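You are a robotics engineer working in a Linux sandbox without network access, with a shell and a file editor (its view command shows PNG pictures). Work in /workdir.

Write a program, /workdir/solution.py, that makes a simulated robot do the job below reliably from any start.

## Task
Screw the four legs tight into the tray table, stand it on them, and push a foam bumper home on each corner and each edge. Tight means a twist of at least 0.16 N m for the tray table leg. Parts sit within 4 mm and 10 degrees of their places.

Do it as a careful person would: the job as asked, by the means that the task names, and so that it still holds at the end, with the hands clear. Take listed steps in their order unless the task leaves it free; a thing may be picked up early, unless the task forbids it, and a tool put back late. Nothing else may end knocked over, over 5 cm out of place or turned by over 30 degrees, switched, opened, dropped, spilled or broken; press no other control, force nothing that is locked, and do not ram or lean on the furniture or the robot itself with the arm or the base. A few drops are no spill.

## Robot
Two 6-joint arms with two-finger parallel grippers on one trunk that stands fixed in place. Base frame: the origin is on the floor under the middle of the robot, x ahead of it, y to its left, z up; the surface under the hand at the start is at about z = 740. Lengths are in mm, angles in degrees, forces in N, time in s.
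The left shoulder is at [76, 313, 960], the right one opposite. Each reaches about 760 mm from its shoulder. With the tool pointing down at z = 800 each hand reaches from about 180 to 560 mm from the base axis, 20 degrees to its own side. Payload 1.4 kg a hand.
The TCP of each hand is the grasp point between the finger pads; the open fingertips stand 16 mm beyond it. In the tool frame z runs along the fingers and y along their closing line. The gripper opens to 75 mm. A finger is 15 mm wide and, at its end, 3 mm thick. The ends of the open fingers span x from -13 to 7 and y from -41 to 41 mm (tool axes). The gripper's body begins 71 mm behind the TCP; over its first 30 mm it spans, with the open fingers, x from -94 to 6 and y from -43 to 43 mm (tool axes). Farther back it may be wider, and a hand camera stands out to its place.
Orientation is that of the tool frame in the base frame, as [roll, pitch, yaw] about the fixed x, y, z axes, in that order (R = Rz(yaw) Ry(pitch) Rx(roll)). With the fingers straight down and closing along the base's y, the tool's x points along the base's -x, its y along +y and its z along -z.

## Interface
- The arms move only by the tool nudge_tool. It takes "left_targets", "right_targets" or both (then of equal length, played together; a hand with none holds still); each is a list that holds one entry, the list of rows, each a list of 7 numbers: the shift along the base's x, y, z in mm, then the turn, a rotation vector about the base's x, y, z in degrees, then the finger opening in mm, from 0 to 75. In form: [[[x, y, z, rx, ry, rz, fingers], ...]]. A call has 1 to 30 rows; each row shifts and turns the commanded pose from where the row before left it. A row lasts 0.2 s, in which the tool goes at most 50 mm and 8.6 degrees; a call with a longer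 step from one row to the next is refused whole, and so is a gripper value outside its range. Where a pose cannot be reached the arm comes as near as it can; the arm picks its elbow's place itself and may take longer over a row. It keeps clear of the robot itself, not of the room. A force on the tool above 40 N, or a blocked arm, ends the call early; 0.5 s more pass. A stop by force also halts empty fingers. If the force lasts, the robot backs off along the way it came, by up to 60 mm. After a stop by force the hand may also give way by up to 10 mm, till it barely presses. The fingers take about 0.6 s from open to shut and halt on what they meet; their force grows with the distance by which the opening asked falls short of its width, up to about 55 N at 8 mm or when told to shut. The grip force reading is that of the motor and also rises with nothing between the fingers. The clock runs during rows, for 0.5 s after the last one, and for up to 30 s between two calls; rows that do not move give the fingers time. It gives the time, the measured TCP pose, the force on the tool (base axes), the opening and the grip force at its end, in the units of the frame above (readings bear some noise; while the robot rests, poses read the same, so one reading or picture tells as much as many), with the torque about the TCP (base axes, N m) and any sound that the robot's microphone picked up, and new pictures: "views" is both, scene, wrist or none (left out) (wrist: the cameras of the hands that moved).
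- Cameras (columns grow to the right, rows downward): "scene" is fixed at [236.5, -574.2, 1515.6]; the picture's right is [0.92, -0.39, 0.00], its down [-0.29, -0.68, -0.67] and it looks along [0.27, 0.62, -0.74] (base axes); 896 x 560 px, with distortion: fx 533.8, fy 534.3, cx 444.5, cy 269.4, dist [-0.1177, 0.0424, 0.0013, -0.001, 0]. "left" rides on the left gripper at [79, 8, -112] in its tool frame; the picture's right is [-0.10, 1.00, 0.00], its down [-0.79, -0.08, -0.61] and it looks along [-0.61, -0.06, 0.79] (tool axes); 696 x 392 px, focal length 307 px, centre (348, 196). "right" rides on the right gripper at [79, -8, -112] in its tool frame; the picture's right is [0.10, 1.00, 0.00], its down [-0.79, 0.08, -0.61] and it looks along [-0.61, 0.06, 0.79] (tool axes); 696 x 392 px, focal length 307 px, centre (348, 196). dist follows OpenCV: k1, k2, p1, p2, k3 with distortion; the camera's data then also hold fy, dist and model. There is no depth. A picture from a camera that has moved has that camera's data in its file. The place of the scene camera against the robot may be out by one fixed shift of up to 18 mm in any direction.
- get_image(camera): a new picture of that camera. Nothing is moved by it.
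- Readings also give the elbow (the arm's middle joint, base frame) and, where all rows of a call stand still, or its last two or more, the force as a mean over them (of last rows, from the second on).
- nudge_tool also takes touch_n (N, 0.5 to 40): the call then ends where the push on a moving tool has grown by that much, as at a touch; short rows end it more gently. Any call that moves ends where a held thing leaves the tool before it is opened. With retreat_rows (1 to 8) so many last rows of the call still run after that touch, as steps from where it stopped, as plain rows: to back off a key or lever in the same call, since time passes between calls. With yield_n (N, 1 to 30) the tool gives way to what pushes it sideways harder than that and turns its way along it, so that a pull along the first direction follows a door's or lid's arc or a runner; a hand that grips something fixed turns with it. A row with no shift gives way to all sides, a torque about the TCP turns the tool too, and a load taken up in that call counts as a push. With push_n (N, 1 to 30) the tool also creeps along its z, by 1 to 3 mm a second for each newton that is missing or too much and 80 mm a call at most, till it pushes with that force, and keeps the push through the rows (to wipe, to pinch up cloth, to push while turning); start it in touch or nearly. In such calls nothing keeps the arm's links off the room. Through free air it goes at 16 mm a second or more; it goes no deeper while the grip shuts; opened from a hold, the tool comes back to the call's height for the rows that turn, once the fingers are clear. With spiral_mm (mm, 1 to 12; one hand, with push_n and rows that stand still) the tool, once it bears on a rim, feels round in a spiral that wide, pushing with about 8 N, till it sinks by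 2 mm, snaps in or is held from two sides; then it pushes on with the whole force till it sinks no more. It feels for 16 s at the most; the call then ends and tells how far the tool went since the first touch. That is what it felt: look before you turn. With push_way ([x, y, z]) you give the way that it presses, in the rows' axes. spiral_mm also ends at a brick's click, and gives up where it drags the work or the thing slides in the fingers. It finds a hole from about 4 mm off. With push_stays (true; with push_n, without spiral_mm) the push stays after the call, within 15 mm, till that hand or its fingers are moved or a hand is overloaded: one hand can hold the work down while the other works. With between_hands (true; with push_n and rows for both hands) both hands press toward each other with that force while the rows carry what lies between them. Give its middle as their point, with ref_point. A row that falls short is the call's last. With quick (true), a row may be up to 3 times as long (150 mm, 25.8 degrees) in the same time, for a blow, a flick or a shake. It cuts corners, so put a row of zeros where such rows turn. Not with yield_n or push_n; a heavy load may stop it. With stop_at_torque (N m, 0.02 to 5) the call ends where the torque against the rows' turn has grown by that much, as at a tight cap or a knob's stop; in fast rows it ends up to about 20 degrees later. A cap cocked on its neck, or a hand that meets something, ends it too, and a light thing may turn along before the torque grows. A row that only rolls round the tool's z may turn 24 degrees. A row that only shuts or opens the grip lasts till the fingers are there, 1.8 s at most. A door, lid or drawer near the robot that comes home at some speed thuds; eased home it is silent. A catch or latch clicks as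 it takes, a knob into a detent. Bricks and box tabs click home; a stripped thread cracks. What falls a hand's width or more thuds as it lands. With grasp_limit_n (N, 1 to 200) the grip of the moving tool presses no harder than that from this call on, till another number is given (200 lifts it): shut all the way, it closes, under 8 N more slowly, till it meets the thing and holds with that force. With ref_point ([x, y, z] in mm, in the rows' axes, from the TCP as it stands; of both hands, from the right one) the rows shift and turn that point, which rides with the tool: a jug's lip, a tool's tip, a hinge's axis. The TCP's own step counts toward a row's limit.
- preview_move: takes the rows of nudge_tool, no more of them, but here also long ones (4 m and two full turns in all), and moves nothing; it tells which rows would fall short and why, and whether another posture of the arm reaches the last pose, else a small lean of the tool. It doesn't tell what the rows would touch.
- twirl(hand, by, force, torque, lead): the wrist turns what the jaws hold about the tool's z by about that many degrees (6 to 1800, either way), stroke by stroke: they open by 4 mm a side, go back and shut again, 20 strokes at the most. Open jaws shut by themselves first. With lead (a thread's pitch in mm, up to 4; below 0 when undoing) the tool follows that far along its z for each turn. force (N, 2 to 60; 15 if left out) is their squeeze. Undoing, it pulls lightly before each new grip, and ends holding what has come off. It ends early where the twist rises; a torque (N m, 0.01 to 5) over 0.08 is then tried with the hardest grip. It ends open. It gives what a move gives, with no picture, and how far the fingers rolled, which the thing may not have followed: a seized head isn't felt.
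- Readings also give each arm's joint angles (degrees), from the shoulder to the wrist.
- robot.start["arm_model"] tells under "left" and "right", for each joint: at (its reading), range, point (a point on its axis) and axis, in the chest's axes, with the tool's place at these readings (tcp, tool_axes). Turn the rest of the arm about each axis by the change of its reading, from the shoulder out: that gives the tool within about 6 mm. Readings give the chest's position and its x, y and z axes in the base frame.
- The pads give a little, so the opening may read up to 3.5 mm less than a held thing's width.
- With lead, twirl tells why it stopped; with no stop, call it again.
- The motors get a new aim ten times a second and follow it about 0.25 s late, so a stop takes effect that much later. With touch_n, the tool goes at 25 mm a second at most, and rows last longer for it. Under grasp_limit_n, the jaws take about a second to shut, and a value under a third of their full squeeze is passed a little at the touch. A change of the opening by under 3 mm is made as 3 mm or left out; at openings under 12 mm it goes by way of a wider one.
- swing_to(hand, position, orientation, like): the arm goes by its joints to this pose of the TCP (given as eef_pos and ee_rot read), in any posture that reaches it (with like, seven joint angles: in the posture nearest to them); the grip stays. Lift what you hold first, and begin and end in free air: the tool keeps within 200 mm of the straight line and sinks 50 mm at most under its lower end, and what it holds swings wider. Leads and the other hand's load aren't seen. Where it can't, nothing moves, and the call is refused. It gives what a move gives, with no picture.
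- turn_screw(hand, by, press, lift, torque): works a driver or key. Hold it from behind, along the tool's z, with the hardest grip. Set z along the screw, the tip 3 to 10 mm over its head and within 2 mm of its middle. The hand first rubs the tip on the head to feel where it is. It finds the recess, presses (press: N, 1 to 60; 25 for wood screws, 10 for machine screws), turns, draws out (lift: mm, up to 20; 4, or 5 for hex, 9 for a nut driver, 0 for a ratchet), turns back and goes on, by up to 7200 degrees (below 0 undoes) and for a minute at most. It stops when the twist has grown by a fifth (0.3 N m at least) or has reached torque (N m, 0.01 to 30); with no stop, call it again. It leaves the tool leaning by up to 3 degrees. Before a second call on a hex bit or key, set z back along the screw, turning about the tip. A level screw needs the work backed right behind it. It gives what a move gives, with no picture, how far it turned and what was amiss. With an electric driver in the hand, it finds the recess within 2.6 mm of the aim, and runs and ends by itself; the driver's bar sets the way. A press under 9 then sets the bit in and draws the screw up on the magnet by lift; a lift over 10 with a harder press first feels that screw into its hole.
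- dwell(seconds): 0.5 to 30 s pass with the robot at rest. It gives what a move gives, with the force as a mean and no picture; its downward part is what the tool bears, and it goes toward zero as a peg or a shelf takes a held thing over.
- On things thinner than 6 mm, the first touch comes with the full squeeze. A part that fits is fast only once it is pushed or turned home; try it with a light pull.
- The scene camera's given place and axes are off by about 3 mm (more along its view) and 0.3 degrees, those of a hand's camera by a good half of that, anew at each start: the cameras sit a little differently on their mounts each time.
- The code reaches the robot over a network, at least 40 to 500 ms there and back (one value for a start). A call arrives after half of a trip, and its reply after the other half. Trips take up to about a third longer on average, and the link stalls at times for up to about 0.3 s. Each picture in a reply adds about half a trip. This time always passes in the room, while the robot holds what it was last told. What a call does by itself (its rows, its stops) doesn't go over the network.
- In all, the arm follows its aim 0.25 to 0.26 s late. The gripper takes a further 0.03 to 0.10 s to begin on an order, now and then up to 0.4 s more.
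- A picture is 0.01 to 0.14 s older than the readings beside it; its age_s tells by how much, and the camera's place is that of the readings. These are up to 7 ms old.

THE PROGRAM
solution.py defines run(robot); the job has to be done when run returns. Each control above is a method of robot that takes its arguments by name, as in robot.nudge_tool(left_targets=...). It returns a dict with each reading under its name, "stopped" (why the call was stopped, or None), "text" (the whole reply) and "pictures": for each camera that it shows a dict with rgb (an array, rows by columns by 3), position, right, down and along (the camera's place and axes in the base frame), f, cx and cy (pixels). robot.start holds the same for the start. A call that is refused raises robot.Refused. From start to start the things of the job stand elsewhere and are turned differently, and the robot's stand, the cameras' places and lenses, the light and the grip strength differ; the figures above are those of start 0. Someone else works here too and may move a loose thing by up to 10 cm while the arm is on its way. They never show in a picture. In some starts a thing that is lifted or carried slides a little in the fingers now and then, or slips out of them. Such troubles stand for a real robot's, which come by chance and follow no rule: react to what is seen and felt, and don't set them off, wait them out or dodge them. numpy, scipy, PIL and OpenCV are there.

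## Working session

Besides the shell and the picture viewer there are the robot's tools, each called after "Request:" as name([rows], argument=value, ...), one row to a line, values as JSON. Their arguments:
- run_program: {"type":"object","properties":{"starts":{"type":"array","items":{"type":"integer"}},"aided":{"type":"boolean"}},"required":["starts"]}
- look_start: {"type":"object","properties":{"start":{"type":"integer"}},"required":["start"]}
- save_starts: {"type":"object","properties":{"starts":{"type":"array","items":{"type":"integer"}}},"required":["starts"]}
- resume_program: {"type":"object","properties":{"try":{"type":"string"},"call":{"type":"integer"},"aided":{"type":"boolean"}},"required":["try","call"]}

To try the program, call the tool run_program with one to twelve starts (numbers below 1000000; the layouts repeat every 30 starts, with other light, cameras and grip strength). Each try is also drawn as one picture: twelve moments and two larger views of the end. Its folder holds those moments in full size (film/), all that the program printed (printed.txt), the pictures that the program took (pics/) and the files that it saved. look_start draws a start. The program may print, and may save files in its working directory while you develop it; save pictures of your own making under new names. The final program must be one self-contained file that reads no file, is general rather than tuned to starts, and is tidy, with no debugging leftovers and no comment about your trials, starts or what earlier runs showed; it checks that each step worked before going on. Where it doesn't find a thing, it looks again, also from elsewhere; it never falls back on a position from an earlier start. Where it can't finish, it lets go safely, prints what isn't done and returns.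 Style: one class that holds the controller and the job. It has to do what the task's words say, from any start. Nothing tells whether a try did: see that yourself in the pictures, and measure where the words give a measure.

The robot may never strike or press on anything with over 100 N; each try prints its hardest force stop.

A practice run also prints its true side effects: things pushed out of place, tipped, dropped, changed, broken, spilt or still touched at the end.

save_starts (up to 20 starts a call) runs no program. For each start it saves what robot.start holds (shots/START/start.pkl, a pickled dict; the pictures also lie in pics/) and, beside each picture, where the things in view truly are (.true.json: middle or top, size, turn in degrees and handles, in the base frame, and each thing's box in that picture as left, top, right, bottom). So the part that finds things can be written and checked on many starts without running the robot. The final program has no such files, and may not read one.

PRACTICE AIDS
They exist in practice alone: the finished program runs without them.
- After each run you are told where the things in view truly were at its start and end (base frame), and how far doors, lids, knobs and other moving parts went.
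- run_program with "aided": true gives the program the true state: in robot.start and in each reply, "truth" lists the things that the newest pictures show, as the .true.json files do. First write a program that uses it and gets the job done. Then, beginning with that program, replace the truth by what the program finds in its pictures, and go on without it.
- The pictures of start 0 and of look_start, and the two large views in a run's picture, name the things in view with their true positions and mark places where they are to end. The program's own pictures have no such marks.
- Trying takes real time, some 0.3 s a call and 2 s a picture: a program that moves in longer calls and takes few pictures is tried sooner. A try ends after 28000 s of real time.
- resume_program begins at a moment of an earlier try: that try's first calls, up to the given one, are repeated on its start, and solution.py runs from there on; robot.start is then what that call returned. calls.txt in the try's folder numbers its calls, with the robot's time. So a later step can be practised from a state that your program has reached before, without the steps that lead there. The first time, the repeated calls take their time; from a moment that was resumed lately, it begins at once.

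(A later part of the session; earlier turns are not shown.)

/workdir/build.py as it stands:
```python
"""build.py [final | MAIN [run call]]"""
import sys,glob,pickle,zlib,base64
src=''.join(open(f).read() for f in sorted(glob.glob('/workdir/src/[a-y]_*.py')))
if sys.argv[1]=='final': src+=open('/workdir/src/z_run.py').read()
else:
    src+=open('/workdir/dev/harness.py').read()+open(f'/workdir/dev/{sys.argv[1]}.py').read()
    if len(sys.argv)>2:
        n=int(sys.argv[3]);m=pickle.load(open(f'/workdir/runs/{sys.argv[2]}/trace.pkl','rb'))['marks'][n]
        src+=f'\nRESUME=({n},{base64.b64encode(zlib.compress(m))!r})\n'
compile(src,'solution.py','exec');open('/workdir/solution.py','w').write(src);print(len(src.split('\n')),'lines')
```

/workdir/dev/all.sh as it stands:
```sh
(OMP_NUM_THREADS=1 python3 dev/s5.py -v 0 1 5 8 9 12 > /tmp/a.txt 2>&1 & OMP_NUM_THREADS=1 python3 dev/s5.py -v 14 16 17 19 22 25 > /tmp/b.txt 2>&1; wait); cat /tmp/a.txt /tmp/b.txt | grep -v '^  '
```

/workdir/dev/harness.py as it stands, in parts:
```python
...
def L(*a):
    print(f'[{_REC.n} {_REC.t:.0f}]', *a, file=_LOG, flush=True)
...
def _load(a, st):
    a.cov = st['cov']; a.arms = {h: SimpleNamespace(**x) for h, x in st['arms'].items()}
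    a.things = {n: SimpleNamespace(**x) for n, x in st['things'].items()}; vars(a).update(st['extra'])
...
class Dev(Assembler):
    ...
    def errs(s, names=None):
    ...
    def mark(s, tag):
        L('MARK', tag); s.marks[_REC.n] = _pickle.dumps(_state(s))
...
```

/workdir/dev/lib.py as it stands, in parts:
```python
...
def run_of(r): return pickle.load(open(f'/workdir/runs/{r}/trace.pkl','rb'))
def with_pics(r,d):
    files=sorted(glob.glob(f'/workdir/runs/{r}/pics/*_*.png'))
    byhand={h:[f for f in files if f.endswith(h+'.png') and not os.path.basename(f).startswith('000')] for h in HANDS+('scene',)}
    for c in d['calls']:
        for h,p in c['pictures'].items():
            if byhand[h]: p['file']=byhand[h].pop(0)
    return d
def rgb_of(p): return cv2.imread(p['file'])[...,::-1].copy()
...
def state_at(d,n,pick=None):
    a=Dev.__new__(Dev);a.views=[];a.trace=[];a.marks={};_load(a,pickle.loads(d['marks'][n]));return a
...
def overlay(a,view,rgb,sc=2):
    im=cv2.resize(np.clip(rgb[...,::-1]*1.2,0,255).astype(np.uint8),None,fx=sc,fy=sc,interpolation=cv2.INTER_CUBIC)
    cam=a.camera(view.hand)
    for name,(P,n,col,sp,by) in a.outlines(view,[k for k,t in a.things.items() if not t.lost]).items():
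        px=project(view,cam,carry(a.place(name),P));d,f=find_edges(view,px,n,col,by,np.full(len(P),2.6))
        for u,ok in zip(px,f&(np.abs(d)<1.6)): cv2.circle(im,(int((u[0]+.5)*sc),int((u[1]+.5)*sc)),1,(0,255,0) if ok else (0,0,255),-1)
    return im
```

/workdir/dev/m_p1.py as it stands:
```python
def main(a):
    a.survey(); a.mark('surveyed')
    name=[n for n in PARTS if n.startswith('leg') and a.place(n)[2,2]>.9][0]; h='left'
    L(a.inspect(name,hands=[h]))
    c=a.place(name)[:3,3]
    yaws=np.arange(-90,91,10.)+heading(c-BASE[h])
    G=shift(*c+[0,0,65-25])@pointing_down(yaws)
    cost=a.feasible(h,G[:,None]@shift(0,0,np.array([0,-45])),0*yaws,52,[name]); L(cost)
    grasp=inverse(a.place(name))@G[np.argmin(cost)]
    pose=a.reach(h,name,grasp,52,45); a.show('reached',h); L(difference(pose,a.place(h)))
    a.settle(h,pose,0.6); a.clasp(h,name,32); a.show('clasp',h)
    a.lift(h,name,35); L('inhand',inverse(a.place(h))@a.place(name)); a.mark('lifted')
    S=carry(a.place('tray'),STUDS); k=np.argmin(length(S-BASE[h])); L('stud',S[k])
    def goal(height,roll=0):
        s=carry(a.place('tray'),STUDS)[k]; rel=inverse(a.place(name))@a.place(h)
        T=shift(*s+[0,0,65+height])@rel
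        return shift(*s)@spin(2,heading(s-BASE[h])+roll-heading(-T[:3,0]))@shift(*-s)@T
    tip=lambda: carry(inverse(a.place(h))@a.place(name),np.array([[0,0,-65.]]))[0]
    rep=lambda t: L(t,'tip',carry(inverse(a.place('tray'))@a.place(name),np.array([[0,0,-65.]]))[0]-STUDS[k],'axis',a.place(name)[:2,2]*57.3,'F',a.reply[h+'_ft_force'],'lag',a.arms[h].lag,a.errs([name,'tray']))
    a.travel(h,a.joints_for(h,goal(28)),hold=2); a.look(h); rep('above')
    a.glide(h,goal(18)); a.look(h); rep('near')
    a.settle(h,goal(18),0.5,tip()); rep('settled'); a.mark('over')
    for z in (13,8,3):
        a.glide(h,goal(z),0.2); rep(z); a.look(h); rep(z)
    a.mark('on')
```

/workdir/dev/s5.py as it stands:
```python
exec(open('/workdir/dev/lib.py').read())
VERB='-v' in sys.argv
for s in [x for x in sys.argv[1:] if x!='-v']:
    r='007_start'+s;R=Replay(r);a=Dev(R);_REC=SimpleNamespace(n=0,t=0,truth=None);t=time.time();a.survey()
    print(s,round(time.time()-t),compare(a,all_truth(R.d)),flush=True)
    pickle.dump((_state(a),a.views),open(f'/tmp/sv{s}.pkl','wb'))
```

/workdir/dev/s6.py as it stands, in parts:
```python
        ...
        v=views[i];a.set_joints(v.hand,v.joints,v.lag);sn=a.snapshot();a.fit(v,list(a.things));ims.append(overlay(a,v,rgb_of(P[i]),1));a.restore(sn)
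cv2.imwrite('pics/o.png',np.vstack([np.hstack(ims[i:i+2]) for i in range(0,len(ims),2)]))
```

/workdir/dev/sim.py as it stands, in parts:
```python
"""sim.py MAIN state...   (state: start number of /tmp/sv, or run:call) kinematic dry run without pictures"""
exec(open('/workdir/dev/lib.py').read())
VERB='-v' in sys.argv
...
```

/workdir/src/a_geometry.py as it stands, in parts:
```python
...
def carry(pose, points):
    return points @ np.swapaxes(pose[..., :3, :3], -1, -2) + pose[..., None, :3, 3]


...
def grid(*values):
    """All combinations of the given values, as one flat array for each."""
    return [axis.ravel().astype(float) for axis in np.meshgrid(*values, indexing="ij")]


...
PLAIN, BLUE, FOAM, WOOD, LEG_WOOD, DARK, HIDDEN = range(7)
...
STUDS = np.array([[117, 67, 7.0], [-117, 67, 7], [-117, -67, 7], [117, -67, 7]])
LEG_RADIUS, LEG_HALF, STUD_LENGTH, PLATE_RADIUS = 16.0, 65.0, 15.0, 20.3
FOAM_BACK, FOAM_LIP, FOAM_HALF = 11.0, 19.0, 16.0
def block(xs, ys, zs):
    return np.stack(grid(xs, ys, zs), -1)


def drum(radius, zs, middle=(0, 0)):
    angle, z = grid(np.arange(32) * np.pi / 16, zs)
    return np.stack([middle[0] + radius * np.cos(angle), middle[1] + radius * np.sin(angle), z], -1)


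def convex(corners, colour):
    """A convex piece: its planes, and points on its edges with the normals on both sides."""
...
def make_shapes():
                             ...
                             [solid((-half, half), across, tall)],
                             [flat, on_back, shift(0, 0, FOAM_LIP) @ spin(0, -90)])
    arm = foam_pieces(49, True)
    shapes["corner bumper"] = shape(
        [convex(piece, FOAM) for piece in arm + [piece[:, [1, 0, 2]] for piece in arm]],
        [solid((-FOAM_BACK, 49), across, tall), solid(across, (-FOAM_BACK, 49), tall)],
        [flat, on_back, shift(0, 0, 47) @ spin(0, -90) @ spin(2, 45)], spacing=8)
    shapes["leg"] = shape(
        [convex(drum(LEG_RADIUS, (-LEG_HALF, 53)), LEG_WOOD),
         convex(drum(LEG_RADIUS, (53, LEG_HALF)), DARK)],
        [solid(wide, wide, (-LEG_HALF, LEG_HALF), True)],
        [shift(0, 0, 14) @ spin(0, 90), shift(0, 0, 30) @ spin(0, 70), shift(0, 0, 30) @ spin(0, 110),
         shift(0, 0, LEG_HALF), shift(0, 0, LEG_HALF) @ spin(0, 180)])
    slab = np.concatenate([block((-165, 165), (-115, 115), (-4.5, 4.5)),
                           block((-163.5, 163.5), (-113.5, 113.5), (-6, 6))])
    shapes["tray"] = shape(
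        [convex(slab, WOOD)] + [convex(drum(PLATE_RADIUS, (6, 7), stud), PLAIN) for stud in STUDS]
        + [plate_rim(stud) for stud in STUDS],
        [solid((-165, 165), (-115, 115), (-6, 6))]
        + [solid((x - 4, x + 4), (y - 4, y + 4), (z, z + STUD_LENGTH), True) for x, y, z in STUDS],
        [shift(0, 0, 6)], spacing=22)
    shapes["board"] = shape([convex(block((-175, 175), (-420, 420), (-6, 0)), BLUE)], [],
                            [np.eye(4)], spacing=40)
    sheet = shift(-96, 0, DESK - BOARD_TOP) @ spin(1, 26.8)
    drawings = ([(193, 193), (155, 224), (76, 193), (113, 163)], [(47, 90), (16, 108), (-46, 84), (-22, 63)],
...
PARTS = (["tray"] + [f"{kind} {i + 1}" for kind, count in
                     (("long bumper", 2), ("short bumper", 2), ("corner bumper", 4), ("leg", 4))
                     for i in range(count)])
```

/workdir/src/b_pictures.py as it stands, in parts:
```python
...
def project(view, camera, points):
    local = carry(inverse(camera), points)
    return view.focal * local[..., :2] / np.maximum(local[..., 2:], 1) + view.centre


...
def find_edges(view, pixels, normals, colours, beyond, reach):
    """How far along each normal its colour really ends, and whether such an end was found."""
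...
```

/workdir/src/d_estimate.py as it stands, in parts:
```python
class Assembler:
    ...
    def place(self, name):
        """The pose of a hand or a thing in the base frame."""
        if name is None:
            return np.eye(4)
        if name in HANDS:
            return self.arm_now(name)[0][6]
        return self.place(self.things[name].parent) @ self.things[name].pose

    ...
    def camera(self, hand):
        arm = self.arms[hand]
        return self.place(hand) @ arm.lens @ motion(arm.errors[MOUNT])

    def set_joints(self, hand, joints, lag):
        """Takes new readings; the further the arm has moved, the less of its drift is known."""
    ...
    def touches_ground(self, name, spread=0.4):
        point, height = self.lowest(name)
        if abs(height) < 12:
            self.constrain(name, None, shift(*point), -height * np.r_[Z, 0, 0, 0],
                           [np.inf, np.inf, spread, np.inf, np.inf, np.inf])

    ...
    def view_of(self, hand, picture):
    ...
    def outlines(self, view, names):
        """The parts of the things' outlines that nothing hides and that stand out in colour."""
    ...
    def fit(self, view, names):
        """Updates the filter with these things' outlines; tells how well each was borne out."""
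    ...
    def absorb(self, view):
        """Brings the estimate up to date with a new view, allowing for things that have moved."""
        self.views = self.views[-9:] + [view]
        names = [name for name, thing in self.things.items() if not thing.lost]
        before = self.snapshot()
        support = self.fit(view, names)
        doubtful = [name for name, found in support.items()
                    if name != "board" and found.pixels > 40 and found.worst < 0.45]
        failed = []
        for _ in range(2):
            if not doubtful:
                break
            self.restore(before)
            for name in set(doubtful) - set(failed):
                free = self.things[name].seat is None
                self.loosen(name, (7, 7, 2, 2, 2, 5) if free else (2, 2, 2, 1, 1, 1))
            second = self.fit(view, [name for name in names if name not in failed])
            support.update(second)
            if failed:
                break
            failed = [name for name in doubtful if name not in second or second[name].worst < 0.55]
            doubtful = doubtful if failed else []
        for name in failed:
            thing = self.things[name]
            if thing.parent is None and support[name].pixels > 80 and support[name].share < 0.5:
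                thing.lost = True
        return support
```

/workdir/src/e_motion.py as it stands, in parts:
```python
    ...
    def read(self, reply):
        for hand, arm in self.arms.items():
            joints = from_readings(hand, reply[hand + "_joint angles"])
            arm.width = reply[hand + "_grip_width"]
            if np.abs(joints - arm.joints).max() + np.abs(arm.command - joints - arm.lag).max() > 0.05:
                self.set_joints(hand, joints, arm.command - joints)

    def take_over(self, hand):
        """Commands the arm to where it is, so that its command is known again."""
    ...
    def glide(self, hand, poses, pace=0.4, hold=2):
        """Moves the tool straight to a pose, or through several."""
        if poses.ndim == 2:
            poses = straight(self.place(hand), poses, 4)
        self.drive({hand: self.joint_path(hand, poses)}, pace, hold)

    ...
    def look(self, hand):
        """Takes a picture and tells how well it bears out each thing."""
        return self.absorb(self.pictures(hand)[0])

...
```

Request:
run_program(starts=[22], aided=true)

```text
start 22: the program ran to its end; ended at 100 s after 35 calls; force stops 0; side effects: tray leg3 is still touched; picture: runs/009_start22/film.png
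truly, at the start (base frame, mm): tray table top middle [360.0, 10.0, 760.0], turned -90.0 degrees; tray table leg middle [498.0, 287.0, 761.0], turned 95.0 degrees; tray table leg middle [468.0, 377.0, 761.0], turned -96.0 degrees; tray table leg middle [446.0, 215.0, 811.0], turned 16.0 degrees; tray table leg middle [507.0, 191.0, 762.0], turned -177.0 degrees; corner bumper middle [321.0, 244.0, 762.0], turned 45.0 degrees; corner bumper middle [321.0, 344.0, 762.0], turned 45.0 degrees; corner bumper middle [231.0, 244.0, 762.0], turned 45.0 degrees; corner bumper middle [231.0, 344.0, 762.0], turned 45.0 degrees; long edge bumper middle [360.0, -211.0, 762.0], turned 0.0 degrees; short edge bumper middle [280.0, -336.0, 762.0], turned 0.0 degrees; long edge bumper middle [360.0, -273.0, 762.0], turned 0.0 degrees; short edge bumper middle [440.0, -336.0, 762.0], turned 0.0 degrees; work board middle [360.0, 10.0, 743.0], turned -90.0 degrees; tray table leaflet middle [710.0, 101.0, 873.0], turned -87.0 degrees
truly, at the end (base frame, mm): tray table top middle [360.0, 10.0, 760.0], turned -90.0 degrees; tray table leg middle [498.0, 287.0, 761.0], turned 95.0 degrees; tray table leg middle [468.0, 377.0, 761.0], turned -96.0 degrees; tray table leg middle [290.0, 129.0, 839.0], turned -1.0 degrees; tray table leg middle [507.0, 191.0, 762.0], turned -177.0 degrees; corner bumper middle [321.0, 244.0, 762.0], turned 45.0 degrees; corner bumper middle [321.0, 344.0, 762.0], turned 45.0 degrees; corner bumper middle [231.0, 244.0, 762.0], turned 45.0 degrees; corner bumper middle [231.0, 344.0, 762.0], turned 45.0 degrees; long edge bumper middle [360.0, -211.0, 762.0], turned 0.0 degrees; short edge bumper middle [280.0, -336.0, 762.0], turned 0.0 degrees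; long edge bumper middle [360.0, -273.0, 762.0], turned 0.0 degrees; short edge bumper middle [440.0, -336.0, 762.0], turned 0.0 degrees; work board middle [360.0, 10.0, 743.0], turned -90.0 degrees; tray table leaflet middle [710.0, 101.0, 873.0], turned -87.0 degrees
calls 35 time 99.7 cpu 26 wall 104
```

```bash
cd /workdir; grep -v 'cand\|search' runs/009_start22/log.txt | cut -c1-330
```

```text
[12 32] MARK surveyed
[14 58]   look left innov 3.7 0.06 let:225/0.75/0.31 le1:325/0.63/0.59 le3:617/0.58/0.57
[14 58] False
[14 58] [0.5 0.4 0.3 0.2 0.2 0.2 0.1 0.1 0.1 0.1 0.1 0.1 0.1 0.1 0.2 0.2 0.3 0.4 0.5]
[16 66]   look left innov 3.9 0.38 try:716/0.78/0.54 le3:372/0.66/0.56
[17 69] reached left p [445.8 217.2 850.6] q [-14.1  37.2  83.5  53.3   0.4   4.8] lag [-0.3  1.3  0.6 -0.6  0.6 -0.2] F [0.0, 0.3, 0.9] [0.05, -0.02, -0.02] w 51.8
[17 69] [-0.2  0.4 -3.2  0.1  0.4 -0.5]
[21 75]   settle left 1.39 calls 4
[22 76]   grip left 0 -> 28.1 56.3
[22 76] clasp left p [445.  217.4 846.3] q [-13.8  37.8  83.6  53.3   0.5   5.5] lag [ 0.1 -1.1  0.7  0.6  0.5 -0.3] F [2.6, -0.3, 0.8] [0.04, -0.04, 0.01] w 28.1
[24 80]   look left innov 2.4 0.1 let:35/0.58/0.31 le3:253/0.96/0.94 le3(array([ 3. , -1.4, -6.9]), 16.0, 1)
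[24 80] inhand [[-1.   0.1 -0.  -1.7]
 [ 0.1  1.  -0.  -1. ]
 [ 0.  -0.  -1.  40.6]
 [ 0.   0.   0.   1. ]]
[24 80] MARK lifted
[24 80] stud [292.3 130.1 759.5]
[26 84]   look left innov 1.7 0.17 le3:255/0.57/0.36 le3(array([ 1.9, -2.8, -7.3]), -2.0, 1)
[26 84] above tip [-0.5  0.2 28.2] axis [ 0.  -0.1] F [0.0, 0.4, 1.2] lag [-0.1  0.8  0.5 -0.3  0.4 -0.2] {'le3': (array([ 1.9, -2.8, -7.3]), -2.0, 1), 'try': (array([ 0.1, -0.2,  0.6]), -90.0, 0)}
[28 88]   look left innov 0.1 0.1 le2:406/0.66/0.57 le3:259/0.59/0.32 le3(array([ 2.4, -2.2, -7.5]), -2.0, 1)
[28 88] near tip [ 0.2  0.9 18. ] axis [ 0.3 -0.1] F [0.2, -0.8, -0.1] lag [ 0.3  0.8  0.6 -0.6  0.4 -0.3] {'le3': (array([ 2.4, -2.2, -7.5]), -2.0, 1), 'try': (array([ 0.1, -0.2,  0.6]), -90.0, 0)}
[29 90]   settle left 0.37 calls 1
[29 90] settled tip [ 0.2  0.1 18. ] axis [ 0.1 -0.2] F [1.4, -0.9, -0.5] lag [ 0.4 -1.8  0.8 -0.7  0.6 -0.5] {'le3': (array([ 3. , -2.2, -7.4]), -2.0, 1), 'try': (array([ 0.1, -0.2,  0.6]), -90.0, 0)}
[29 90] MARK over
[30 92] 13 tip [-0.9 -0.  12.2] axis [-0.1  0.1] F [-0.6, -0.5, -0.8] lag [ 0.4  0.9  0.6 -0.4  0.5 -0.5] {'le3': (array([  3. ,  -3. , -13.3]), -2.0, 1), 'try': (array([ 0.1, -0.2,  0.6]), -90.0, 0)}
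[31 93]   look left innov 0.2 0.1 le2:413/0.65/0.56 le3:259/0.59/0.36 le3(array([ 2. , -2.1, -7.3]), -1.0, 2)
[31 93] 13 tip [-1.  -0.  12.2] axis [-0.   0.1] F [-0.7, -0.5, -0.1] lag [ 0.4  0.9  0.6 -0.4  0.5 -0.5] {'le3': (array([ 2. , -2.1, -7.3]), -1.0, 2), 'try': (array([ 0.1, -0.2,  0.7]), -90.0, 0)}
[32 95] 8 tip [0.7 1.4 7. ] axis [ 0.2 -0.1] F [-0.8, -0.2, -0.3] lag [ 0.4  0.8  0.5 -0.4 -0.6  0.6] {'le3': (array([  1. ,  -0.6, -12.4]), -1.0, 2), 'try': (array([ 0.1, -0.2,  0.7]), -90.0, 0)}
[33 96]   look left innov 0.3 0.16 let:113/0.55/0.57 le3:255/0.69/0.48 le3(array([ 2.2, -1.9, -7.3]), -1.0, 1)
[33 96] 8 tip [0.3 1.1 7.1] axis [ 0.2 -0. ] F [-1.1, 0.0, 2.3] lag [ 0.4  0.8  0.5 -0.4 -0.6  0.6] {'le3': (array([ 2.2, -1.9, -7.3]), -1.0, 1), 'try': (array([ 0.1, -0.2,  0.7]), -90.0, 0)}
[34 99] 3 tip [0.6 1.6 7. ] axis [ 0.3 -0.2] F [-0.1, -0.4, 6.7] lag [ 0.1  1.1  1.  -1.5 -0.8 -0.5] {'le3': (array([ 1.8, -1.9, -7.5]), -1.0, 1), 'try': (array([ 0.1, -0.2,  0.7]), -90.0, 0)}
[35 100]   look left innov 0.6 0.15 le2:419/0.65/0.57 le3:256/0.68/0.46 le3(array([ 2.4, -2.2, -7.6]), -1.0, 1)
[35 100] 3 tip [0.1 1.  6.8] axis [ 0.3 -0.1] F [0.3, -0.7, 7.0] lag [ 0.1  1.1  1.  -1.5 -0.8 -0.5] {'le3': (array([ 2.4, -2.2, -7.6]), -1.0, 1), 'try': (array([ 0.2, -0.2,  0.7]), -90.0, 0)}
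[35 100] MARK on
[35 100] MARK end
```

```bash
cd /workdir; cat > dev/ov.py <<'E'
"""ov.py RUN n1 n2 ... [s=scale] [c=x0,y0,x1,y1] [k=columns]"""
exec(open('/workdir/dev/lib.py').read())
r=sys.argv[1];d=with_pics(r,run_of(r));opt=dict(x.split('=') for x in sys.argv[2:] if '=' in x);ims=[];sc=int(opt.get('s',1))
for n in [int(x) for x in sys.argv[2:] if '=' not in x]:
    for m,h,st in d['trace']:
        if m!=n: continue
        st=pickle.loads(st);st['cov']=None;a=Dev.__new__(Dev);_load(a,st);p=[c for c in d['calls'] if c['n']==n][0]['pictures'][h];p['rgb']=rgb_of(p)
        im=overlay(a,a.view_of(h,p),p['rgb'],sc) if 'raw' not in opt else cv2.resize(p['rgb'][...,::-1],None,fx=sc,fy=sc,interpolation=cv2.INTER_CUBIC)
        if 'c' in opt: x0,y0,x1,y1=[int(v)*sc for v in opt['c'].split(',')];im=im[y0:y1,x0:x1].copy()
        cv2.putText(im,f'{n}{h[0]}',(5,20),0,.7,(255,255,255),2);ims.append(im)
k=int(opt.get('k',2));ims+=[0*ims[0]]*(-len(ims)%k)
cv2.imwrite('pics/o.png',np.vstack([np.hstack(ims[i:i+k]) for i in range(0,len(ims),k)]))
E
python3 dev/ov.py 009_start22 14 16 24 26 28 35; grep 'search' runs/009_start22/log.txt | cut -c1-100
```

```text
[12 32]   search board True [356.3  13.1 746. ] [0. 0. 1.] 0.0
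[12 32]   search tray True [358.3  13.3 752.1] [-0. -0.  1.] 90.0
[12 32]   search leaflet True [708.1 108.2 746.2] [ 0. -0.  1.] 4.0
[12 32]   search long bumper 1 True [ 361.6 -274.2  762.4] [ 0. -0. -1.] -180.0
[12 32]   search long bumper 2 True [ 361.7 -211.5  762.5] [-0.   0.1 -1. ] -180.0
[12 32]   search short bumper 1 True [ 283.2 -327.8  762.1] [-0. -0. -1.] 0.0
[12 32]   search short bumper 2 True [ 442.4 -335.8  761.9] [0. 0. 1.] 0.0
[12 32]   search corner bumper 1 True [332.7 234.5 762.5] [ 0. -0.  1.] 91.0
[12 32]   search corner bumper 2 True [331.7 334.5 762.9] [-0.  0.  1.] 91.0
[12 32]   search corner bumper 3 True [243.1 234.1 762.2] [-0. -0.  1.] 90.0
[12 32]   search corner bumper 4 True [241.8 333.7 762.4] [-0. -0.  1.] 90.0
[12 32]   search leg 1 True [464.5 379.3 761.3] [-1.   0.1 -0. ] -93.0
[12 32]   search leg 2 True [506.3 194.3 760.3] [ 0. -1. -0.] 3.0
[12 32]   search leg 3 True [444.8 218.5 810.9] [0. 0. 1.] -10.0
[12 32]   search leg 4 True [495.4 289.5 762.5] [ 1.   0.2 -0. ] 102.0
```

View /workdir/pics/o.png

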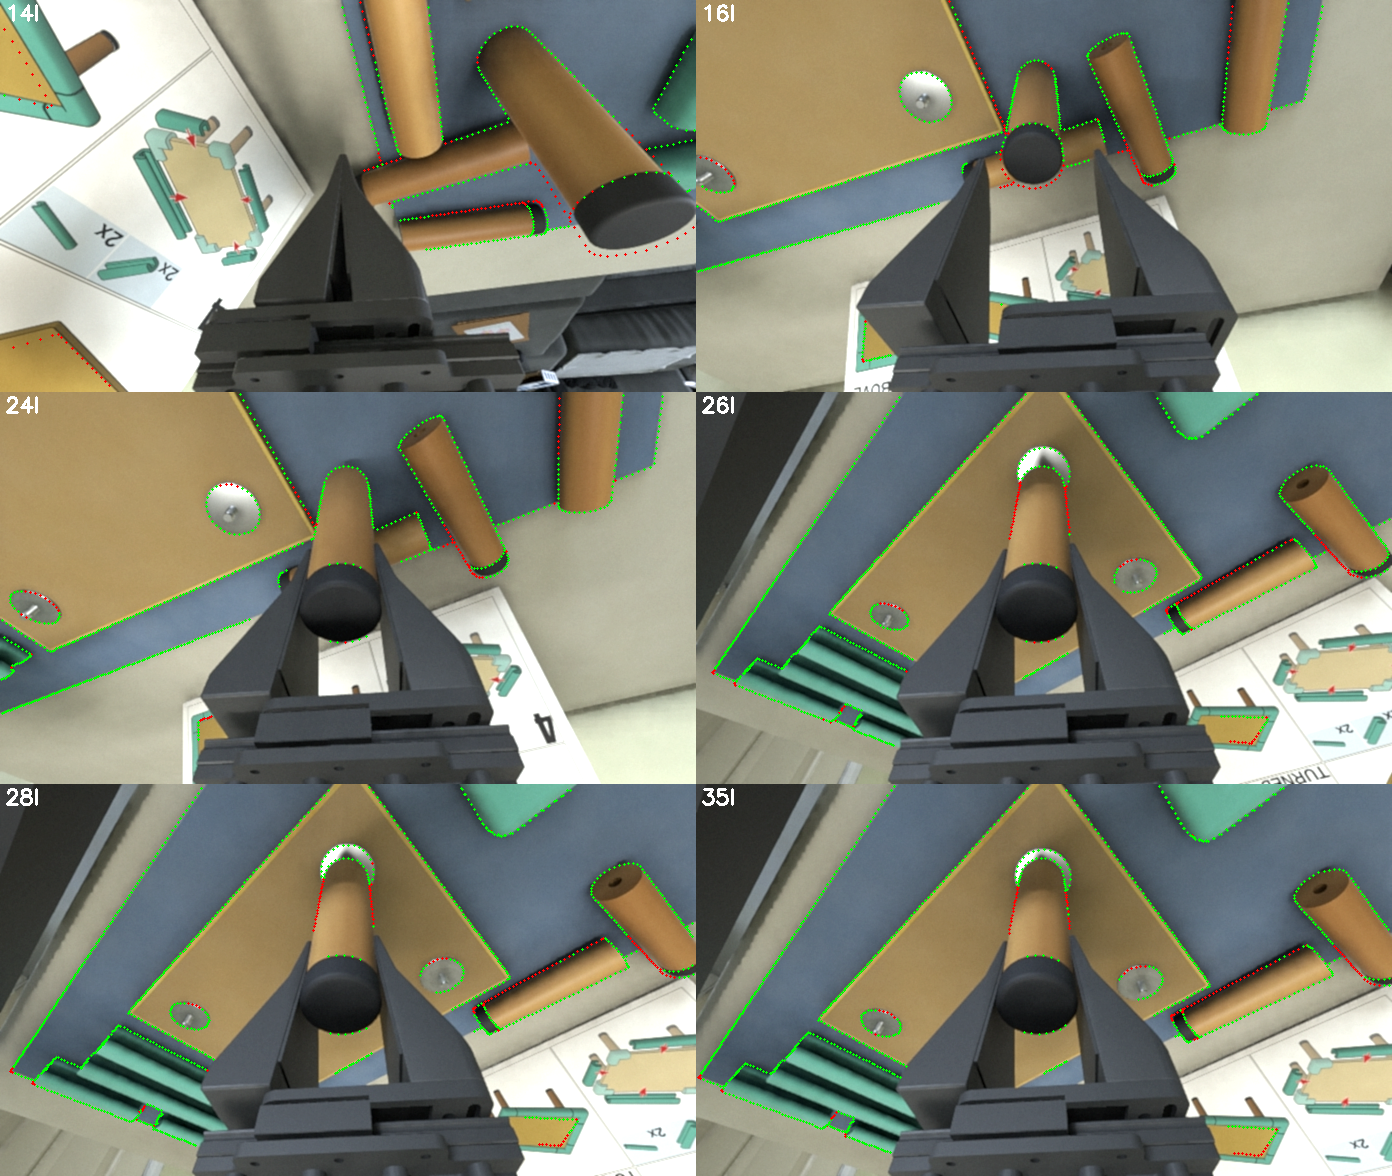

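```bash
cd /workdir; python3 - <<'E'
exec(open('/workdir/dev/lib.py').read())
r='009_start22';d=with_pics(r,run_of(r));C={c['n']:c for c in d['calls']}
def crop(n,x0,y0,x1,y1,sc): return cv2.resize(np.clip(rgb_of(C[n]['pictures']['left'])[y0:y1,x0:x1,::-1]*1.5,0,255).astype(np.uint8),None,fx=sc,fy=sc,interpolation=cv2.INTER_CUBIC)
cv2.imwrite('pics/o.png',np.hstack([crop(14,456,10,696,270,3),crop(16,190,30,320,160,6)[:780],crop(35,570,70,696,200,6)[:780,:400]]))
a=state_at(d,12);print(a.place('leg 3')[:3,2:].T,a.arms['left'].errors.reshape(6,6).round(2))
np.set_printoptions(precision=2)
for n,h,st in d['trace'][:4]:
    st=pickle.loads(st);st['cov']=None;a=Dev.__new__(Dev);_load(a,st);print(n,a.place('leg 3')[:3,2:].T,a.place('tray')[:3,3],a.arms['left'].errors.reshape(6,6)[[0,3,4,5]].ravel())
E
```

```text
[[  0.    0.    1. ]
 [445.5 218.1 810.8]] [[ 0.1 -1.4  1.3  5.  -0.3 -0.8]
 [ 0.   0.1 -0.   1.   0.5 -0. ]
 [-0.2 -0.   0.   0.   0.1 -0.1]
 [ 0.  -0.  -0.  -0.  -0.1 -0. ]
 [22.7  1.7 -4.1  0.5  0.  -0.3]
 [ 1.2 -0.6  1.8 -0.2  0.1 -0. ]]
14 [[  0.     0.     1.  ]
 [444.77 218.19 810.81]] [360.09  12.29 752.61] [ 0.16 -0.77  1.78  4.57 -0.46 -0.84  0.   -0.12 -0.01  0.39 -0.   -0.05 22.34  1.38 -3.03  0.32 -0.06 -0.31  1.09 -0.21  1.5  -0.17  0.12  0.  ]
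16 [[  0.01  -0.01   1.  ]
 [445.38 218.01 807.42]] [360.19  13.02 752.54] [ 0.26 -0.9   2.06  4.4  -0.47 -0.79  0.1  -0.16 -0.05  0.26 -0.15  0.04 22.56  1.06 -2.66  0.28 -0.25 -0.17  1.09 -0.35  1.41 -0.13  0.11 -0.  ]
24 [[  0.03  -0.03   1.  ]
 [446.16 217.79 832.08]] [360.76  13.98 752.5 ] [ 0.3  -1.22  1.76  4.74 -0.36 -0.69  0.06 -0.06 -0.04 -0.06 -0.09  0.02 22.6   1.46 -4.24  0.41 -0.19 -0.06  1.24 -0.22  1.23 -0.13  0.13 -0.01]
26 [[  0.    -0.     1.  ]
 [292.15 130.26 852.7 ]] [360.71  14.63 752.58] [ 0.33 -1.26  1.37  5.1  -0.37 -0.6   0.1  -0.04 -0.06  0.04 -0.14 -0.   23.06  1.71 -5.78  0.4  -0.23 -0.05  1.41 -0.22  1.18 -0.11  0.13 -0.02]
```

View /workdir/pics/o.png

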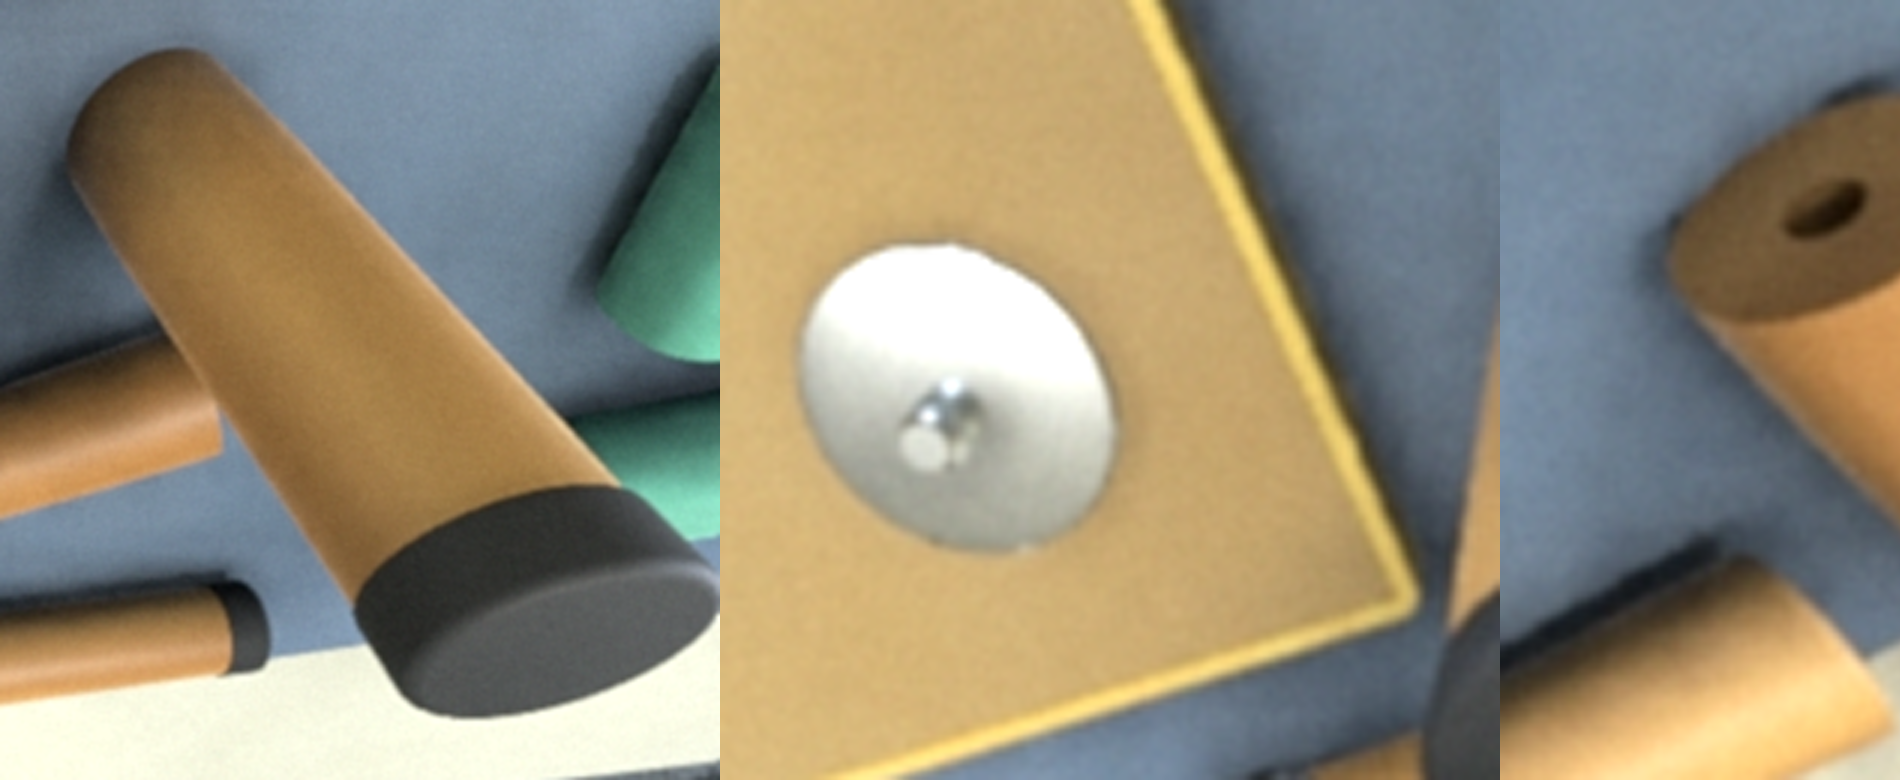

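```bash
cd /workdir; cat > dev/res.py <<'E'
exec(open('/workdir/dev/lib.py').read())
rows=[]
for s in (0,1,5,8,9,12,14,16,17,19,22,25):
    st,views=pickle.load(open(f'/tmp/sv{s}.pkl','rb'));a=Dev.__new__(Dev);_load(a,st)
    for v in views:
        a.set_joints(v.hand,v.joints,v.lag);a.fit(v,list(a.things));cam=a.camera(v.hand)
        for name,(P,n,col,sp,by) in a.outlines(v,list(a.things)).items():
            W=carry(a.place(name),P);px=project(v,cam,W);d,f=find_edges(v,px,n,col,by,np.full(len(P),5.));dep=(W-cam[:3,3])@cam[:3,2]
            for i in np.flatnonzero(f): rows.append((a.things[name].kind,*P[i],col[i],by[i],d[i],dep[i],s))
pickle.dump(rows,open('/tmp/res.pkl','wb'))
E
cat > dev/res2.py <<'E'
import pickle,numpy as np
np.set_printoptions(precision=2,suppress=True,linewidth=200)
rows=pickle.load(open('/tmp/res.pkl','rb'))
def show(tag,R):
    if len(R)<60: return
    out=[]
    for lo,hi in ((60,170),(170,250),(250,350),(350,500),(500,900)):
        m=(R[:,6]>=lo)&(R[:,6]<hi);out.append(f'{np.median(R[m,5]):5.2f}({m.sum():5d})' if m.sum()>15 else ' '*12)
    print(f'{tag:28s}',*out)
K=lambda k:np.array([r[1:] for r in rows if r[0]==k],float)
R=K('leg')
for lo,hi in ((-66,-64.9),(-64.9,-40),(-40,-10),(-10,20),(20,52.9),(52.9,53.1),(53.1,64.9),(64.9,66)):
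    for c in (4,5):
        for by in (0,1,3,4,5): show(f'leg z{lo}..{hi} c{c} by{by}',R[(R[:,2]>=lo)&(R[:,2]<hi)&(R[:,3]==c)&(R[:,4]==by)])
R=K('tray');rim=(np.abs(R[:,0])<150)&(np.abs(R[:,1])<100);show('plate',R[rim]);show('tray top',R[~rim&(R[:,2]>0)]);show('tray bottom',R[~rim&(R[:,2]<0)]);show('board',K('board'));show('leaflet',K('leaflet'))
for k,h in (('long bumper',113),('short bumper',63)):
    R=K(k);end=np.abs(R[:,0])>h-.01;show(k+' end',R[end])
    for t,m in (('back',R[:,1]<-7),('mid',(R[:,1]>=-7)&(R[:,1]<16)),('nose',R[:,1]>=16)): show(k+' '+t,R[~end&m])
R=K('corner bumper');end=R[:,:2].max(1)>48.99;show('corner end',R[end]);y=R[:,:2].min(1);show('corner round',R[R[:,:2].max(1)<0])
for t,m in (('back',y<-7),('mid',(y>=-7)&(y<16)),('nose',y>=16)): show('corner '+t,R[~end&m&(R[:,:2].max(1)>0)])
E
python3 dev/res.py; python3 dev/res2.py
```

```text
leg z-66..-64.9 c4 by0                                 -0.14(  122) -0.20(  999) -0.08(  591)
leg z-66..-64.9 c4 by1                                 -0.11(  121) -0.17(  794) -0.15(  385)
leg z-66..-64.9 c4 by3                                              -0.07(   20) -0.34(   36)
leg z-64.9..-40 c4 by0                                 -0.11(   77) -0.26(  703) -0.18(  469)
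leg z-64.9..-40 c4 by1                                 -0.10(  129) -0.08(  613) -0.04(  315)
leg z-40..-10 c4 by0                                   -0.20(   98) -0.33(  845) -0.25(  525)
leg z-40..-10 c4 by1                                   -0.17(  198) -0.20( 1017) -0.30(  487)
leg z-10..20 c4 by0                                    -0.69(   49) -0.69(  789) -0.41(  565)
leg z-10..20 c4 by1                                    -0.75(  190) -0.61( 1176) -0.54(  554)
leg z20..52.9 c4 by0                                   -0.85(   57) -1.03(  717) -0.59(  477)
leg z20..52.9 c4 by1                                   -1.13(  155) -0.96( 1039) -0.86(  475)
leg z52.9..53.1 c4 by0                                              -1.19(  116) -0.69(  108)
leg z52.9..53.1 c4 by1                                              -1.23(  116) -1.47(   65)
leg z52.9..53.1 c4 by5                                  0.01(   79) -0.10(  722) -0.04(  398)
leg z52.9..53.1 c5 by0                                              -0.67(   70) -0.54(   89)
leg z52.9..53.1 c5 by1                                 -0.40(   28)  0.36(  150)  0.42(  110)
leg z52.9..53.1 c5 by4                                 -0.16(  166) -0.43(  788) -0.44(  536)
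leg z53.1..64.9 c5 by0                                 -0.89(   19) -0.44(  149) -0.35(  130)
leg z53.1..64.9 c5 by1                                 -0.78(   48) -0.32(  332) -0.18(  163)
leg z64.9..66 c5 by0                                   -1.80(   60) -0.62(  566) -0.68(  381)
leg z64.9..66 c5 by1                                   -1.06(  137) -0.69(  951) -0.58(  413)
plate                                                  -0.60(   98) -0.56( 4561) -0.41( 2637)
tray top                                               -0.10(  105) -0.02( 4656)  0.02( 4543)
tray bottom                                            -0.46(  158) -0.62( 5120) -0.40( 1489)
board                                      0.05(   18) -0.03( 1991)  0.11(15346)  0.35( 7957)
leaflet                                   -0.10(   24)  0.65(  930)  0.16( 6305) -0.19( 1990)
long bumper end                                         0.05(  360) -0.10( 2454) -0.06( 1373)
long bumper back                                        0.10(  822)  0.06( 7131)  0.19(  274)
long bumper mid                                                                   0.11(  233)
long bumper nose                                        0.08(  407)  0.09( 3730)  0.08( 1300)
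short bumper end                                        0.00(  561) -0.06( 2263) -0.09( 1622)
short bumper back                                       0.04(  991) -0.02( 4072)  0.05(  347)
short bumper mid                                        0.05(   29)              -0.06(  942)
short bumper nose                                      -0.03(  477)  0.11( 2206) -0.27(  361)
corner end                                              0.04( 1546)  0.00( 3586) -0.02( 3223)
corner round                                            0.24(  464)  0.16( 1258)  0.36( 1534)
corner back                               -0.07(   26) -0.01( 1874) -0.05( 5353)  0.10( 2964)
corner mid                                                                        0.36(  488)
corner nose                                             0.01(  724)  0.05( 1653)  0.03(  554)
```

```bash
cd /workdir; python3 - <<'E'
s=open('/workdir/src/a_geometry.py').read()
s=s.replace("LEG_RADIUS, LEG_HALF, STUD_LENGTH, PLATE_RADIUS = 16.0, 65.0, 15.0, 20.3","LEG_RADIUS, FOOT_RADIUS, LEG_HALF, STUD_LENGTH, PLATE_RADIUS = 16.0, 14.0, 65.0, 15.0, 20.7")
s=s.replace('''def drum(radius, zs, middle=(0, 0)):
    angle, z = grid(np.arange(32) * np.pi / 16, zs)
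    return np.stack([middle[0] + radius * np.cos(angle), middle[1] + radius * np.sin(angle), z], -1)
''','''def drum(radii, zs, middle=(0, 0)):
    angles = np.arange(32) * np.pi / 16
    (angle, z), radius = grid(angles, zs), grid(angles, radii)[1]
    return np.stack([middle[0] + radius * np.cos(angle), middle[1] + radius * np.sin(angle), z], -1)
''')
s=s.replace('''[convex(drum(LEG_RADIUS, (-LEG_HALF, 53)), LEG_WOOD),
         convex(drum(LEG_RADIUS, (53, LEG_HALF)), DARK)],''','''[convex(drum((LEG_RADIUS, FOOT_RADIUS), (-LEG_HALF, 53)), LEG_WOOD),
         convex(drum((FOOT_RADIUS + 0.2, FOOT_RADIUS, FOOT_RADIUS - 1.2), (53, 63.8, LEG_HALF)), DARK)],''')
s=s.replace("drum(PLATE_RADIUS, (6, 7), stud)","drum([PLATE_RADIUS] * 2, (6, 7), stud)")
s=s.replace('''block((-165, 165), (-115, 115), (-4.5, 4.5)),
                           block((-163.5, 163.5), (-113.5, 113.5), (-6, 6))''','''block((-165, 165), (-115, 115), (-4, 4)),
                           block((-163.2, 163.2), (-113.2, 113.2), (-6, 6))''')
open('/workdir/src/a_geometry.py','w').write(s)
E
bash dev/all.sh; python3 dev/res.py; python3 dev/res2.py | head -27
```

```text
0 25 le1:-1,-0,-0/0 le2:-1,-1,-0/-1 le3:-1,-0,-0/-1 le4:0,-0,0/-0 board [1. 2.]
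1 29 le1:-1,-1,-0/-1 le2:-1,-1,0/-0 le3:-0,0,-0/-1 le4:-1,0,-0/-1 board [ 5. -0.]
5 25 le1:-1,-1,0/1 le2:-1,-0,-1/-0 le3:-0,-0,0/-1 le4:0,-1,-0/0 board [-5. -3.]
8 24 le1:-1,-1,0/-0 le2:1,1,0/-0 le3:0,0,-0/-1 le4:-0,0,-0/-1 board [4. 3.]
9 26 sh2:[ 0.  3. -0.] slot [ 0. -1.  0.] le1:-0,-1,-0/-0 le2:-0,-0,-0/0 le3:-0,-0,0/-1 le4:-1,0,-1/-1 board [-2.  0.]
12 29 le1:0,0,-0/-1 le2:1,-0,-1/-0 le3:-1,1,-1/-1 le4:1,-0,0/0 board [2. 7.]
14 26 le1:1,-0,1/0 le2:0,-0,1/-1 le3:-1,-1,0/-0 le4:-0,0,0/-0 board [2. 3.]
16 28 le1:-0,-1,0/-0 le2:-1,-1,1/-0 le3:-0,-0,-1/0 le4:-1,-1,-0/-1 board [-3.  1.]
17 27 le1:-1,0,-1/-0 le2:1,0,-0/-0 le3:-1,-0,0/0 le4:-0,1,-0/-1 board [6. 2.]
19 25 sh1:[ 1.  3. -1.] slot [ 0. -1.  0.] le1:-0,0,-1/-0 le2:-0,-0,-1/-1 le3:-0,-1,-0/-1 le4:0,-0,-0/-1 board [9. 1.]
22 27 sh1:[1. 3. 0.] slot [ 0. -1.  0.] le1:-1,-1,1/-1 le2:-0,-1,-1/-0 le3:0,-0,-0/0 le4:0,0,-0/0 board [-1.  3.]
25 27 le1:1,0,0/-0 le2:-1,0,0/-0 le3:-1,0,-1/-1 le4:-1,-1,-0/-1 board [-2. -5.]
leg z-66..-64.9 c4 by0                                 -0.11(  123) -0.12(  968) -0.04(  559)
leg z-66..-64.9 c4 by1                                 -0.06(  132) -0.08(  851) -0.13(  428)
leg z-66..-64.9 c4 by3                                               0.12(   19) -0.12(   36)
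leg z-64.9..-40 c4 by0                                 -0.01(   76) -0.15(  678) -0.12(  452)
leg z-64.9..-40 c4 by1                                  0.00(  131)  0.05(  633) -0.01(  336)
leg z-40..-10 c4 by0                                    0.30(   99)  0.04(  825) -0.03(  521)
leg z-40..-10 c4 by1                                    0.27(  208)  0.22( 1034) -0.04(  509)
leg z-10..20 c4 by0                                     0.10(   52) -0.04(  788) -0.03(  568)
leg z-10..20 c4 by1                                     0.27(  197)  0.12( 1201) -0.06(  563)
leg z20..52.9 c4 by0                                   -0.02(   59) -0.10(  752) -0.07(  501)
leg z20..52.9 c4 by1                                    0.17(  167)  0.07( 1026) -0.09(  481)
leg z52.9..53.1 c4 by0                                              -0.20(  128) -0.17(  125)
leg z52.9..53.1 c4 by1                                              -0.16(  106) -0.51(   68)
leg z52.9..53.1 c4 by5                                 -0.13(   88) -0.03(  784)  0.07(  425)
leg z52.9..53.1 c5 by0                                              -0.05(   89) -0.10(  115)
leg z52.9..53.1 c5 by1                                  1.01(   39)  0.87(  181)  0.92(  127)
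leg z52.9..53.1 c5 by4                                  0.20(  169)  0.01(  825) -0.05(  534)
leg z53.1..64.9 c5 by0                                  0.26(   66)  0.22(  448)  0.19(  326)
leg z53.1..64.9 c5 by1                                  0.50(  118)  0.53(  751)  0.48(  419)
leg z64.9..66 c5 by0                                   -0.21(   25) -0.17(  495) -0.15(  272)
leg z64.9..66 c5 by1                                    0.04(  101) -0.04(  644) -0.26(  220)
plate                                                  -0.19(  101) -0.29( 4557) -0.24( 2632)
tray top                                               -0.04(  103)  0.06( 4683)  0.08( 4539)
tray bottom                                            -0.44(  162) -0.60( 5138) -0.37( 1424)
board                                     -0.13(   20) -0.07( 1988)  0.06(15402)  0.30( 7972)
leaflet                                   -0.12(   24)  0.73(  940)  0.16( 6295) -0.19( 1987)
long bumper end                                         0.07(  363) -0.08( 2458) -0.06( 1370)
```

```bash
cd /workdir; python3 - <<'E'
s=open('/workdir/src/d_estimate.py').read()
s=s.replace('''        for name in failed:
            thing = self.things[name]
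''','''        for name in set(doubtful) - set(failed):
            if name in PARTS and self.things[name].parent is None:
                self.touches_ground(name)
        for name in failed:
            thing = self.things[name]
''')
s=s.replace('''            failed = [name for name in doubtful if name not in second or second[name].worst < 0.55]
            doubtful = doubtful if failed else []
''','''            failed = [name for name in doubtful if name not in second or second[name].worst < 0.55]
            if not failed:
                break
''').replace('''        failed = []
        for _ in range(2):
            if not doubtful:
                break
''','''        failed = []
        for _ in range(2 if doubtful else 0):
''')
open('/workdir/src/d_estimate.py','w').write(s)
s=open('/workdir/dev/m_p1.py').read()
s=s.replace("    a.mark('on')\n","""    a.mark('on')
    for i in range(2):
        r=a.robot.twirl(hand=h,by=360,force=15,lead=1.0); L(r['text'][:900]); a.reply=r; a.read(r); a.arms[h].opening=a.arms[h].width; a.take_over(h); a.show('twirled',h)
        L([t for t in r.get('truth',[]) if 'leg' in t['name'] and t['centre'][2]>800])
""").replace(",a.errs([name,'tray']))",",a.errs([name]))").replace("for z in (13,8,3):\n        a.glide(h,goal(z),0.2); rep(z); a.look(h); rep(z)","for z in (12,6,0):\n        a.glide(h,goal(z),0.2); a.look(h); rep(z)")
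open('/workdir/dev/m_p1.py','w').write(s)
E
python3 build.py m_p1
```

```text
1522 lines
```

Request:
run_program(starts=[22], aided=true)

```text
start 22: the program ran to its end; ended at 143 s after 40 calls; force stops 0; side effects: none; picture: runs/010_start22/film.png
truly, at the start (base frame, mm): tray table top middle [360.0, 10.0, 760.0], turned -90.0 degrees; tray table leg middle [498.0, 287.0, 761.0], turned 95.0 degrees; tray table leg middle [468.0, 377.0, 761.0], turned -96.0 degrees; tray table leg middle [446.0, 215.0, 811.0], turned 16.0 degrees; tray table leg middle [507.0, 191.0, 762.0], turned -177.0 degrees; corner bumper middle [321.0, 244.0, 762.0], turned 45.0 degrees; corner bumper middle [321.0, 344.0, 762.0], turned 45.0 degrees; corner bumper middle [231.0, 244.0, 762.0], turned 45.0 degrees; corner bumper middle [231.0, 344.0, 762.0], turned 45.0 degrees; long edge bumper middle [360.0, -211.0, 762.0], turned 0.0 degrees; short edge bumper middle [280.0, -336.0, 762.0], turned 0.0 degrees; long edge bumper middle [360.0, -273.0, 762.0], turned 0.0 degrees; short edge bumper middle [440.0, -336.0, 762.0], turned 0.0 degrees; work board middle [360.0, 10.0, 743.0], turned -90.0 degrees; tray table leaflet middle [710.0, 101.0, 873.0], turned -87.0 degrees
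truly, at the end (base frame, mm): tray table top middle [360.0, 10.0, 760.0], turned -90.0 degrees; tray table leg middle [498.0, 287.0, 761.0], turned 95.0 degrees; tray table leg middle [468.0, 377.0, 762.0], turned -97.0 degrees; tray table leg middle [331.0, 203.0, 769.0], turned 116.0 degrees; tray table leg middle [507.0, 191.0, 762.0], turned -177.0 degrees; corner bumper middle [314.0, 250.0, 762.0], turned 47.0 degrees; corner bumper middle [321.0, 344.0, 762.0], turned 45.0 degrees; corner bumper middle [231.0, 244.0, 762.0], turned 45.0 degrees; corner bumper middle [231.0, 344.0, 762.0], turned 45.0 degrees; long edge bumper middle [360.0, -211.0, 762.0], turned 0.0 degrees; short edge bumper middle [280.0, -336.0, 762.0], turned 0.0 degrees; long edge bumper middle [360.0, -273.0, 762.0], turned 0.0 degrees; short edge bumper middle [440.0, -336.0, 762.0], turned 0.0 degrees; work board middle [360.0, 10.0, 743.0], turned -90.0 degrees; tray table leaflet middle [710.0, 101.0, 873.0], turned -87.0 degrees
calls 40 time 143.0 cpu 30 wall 152
```

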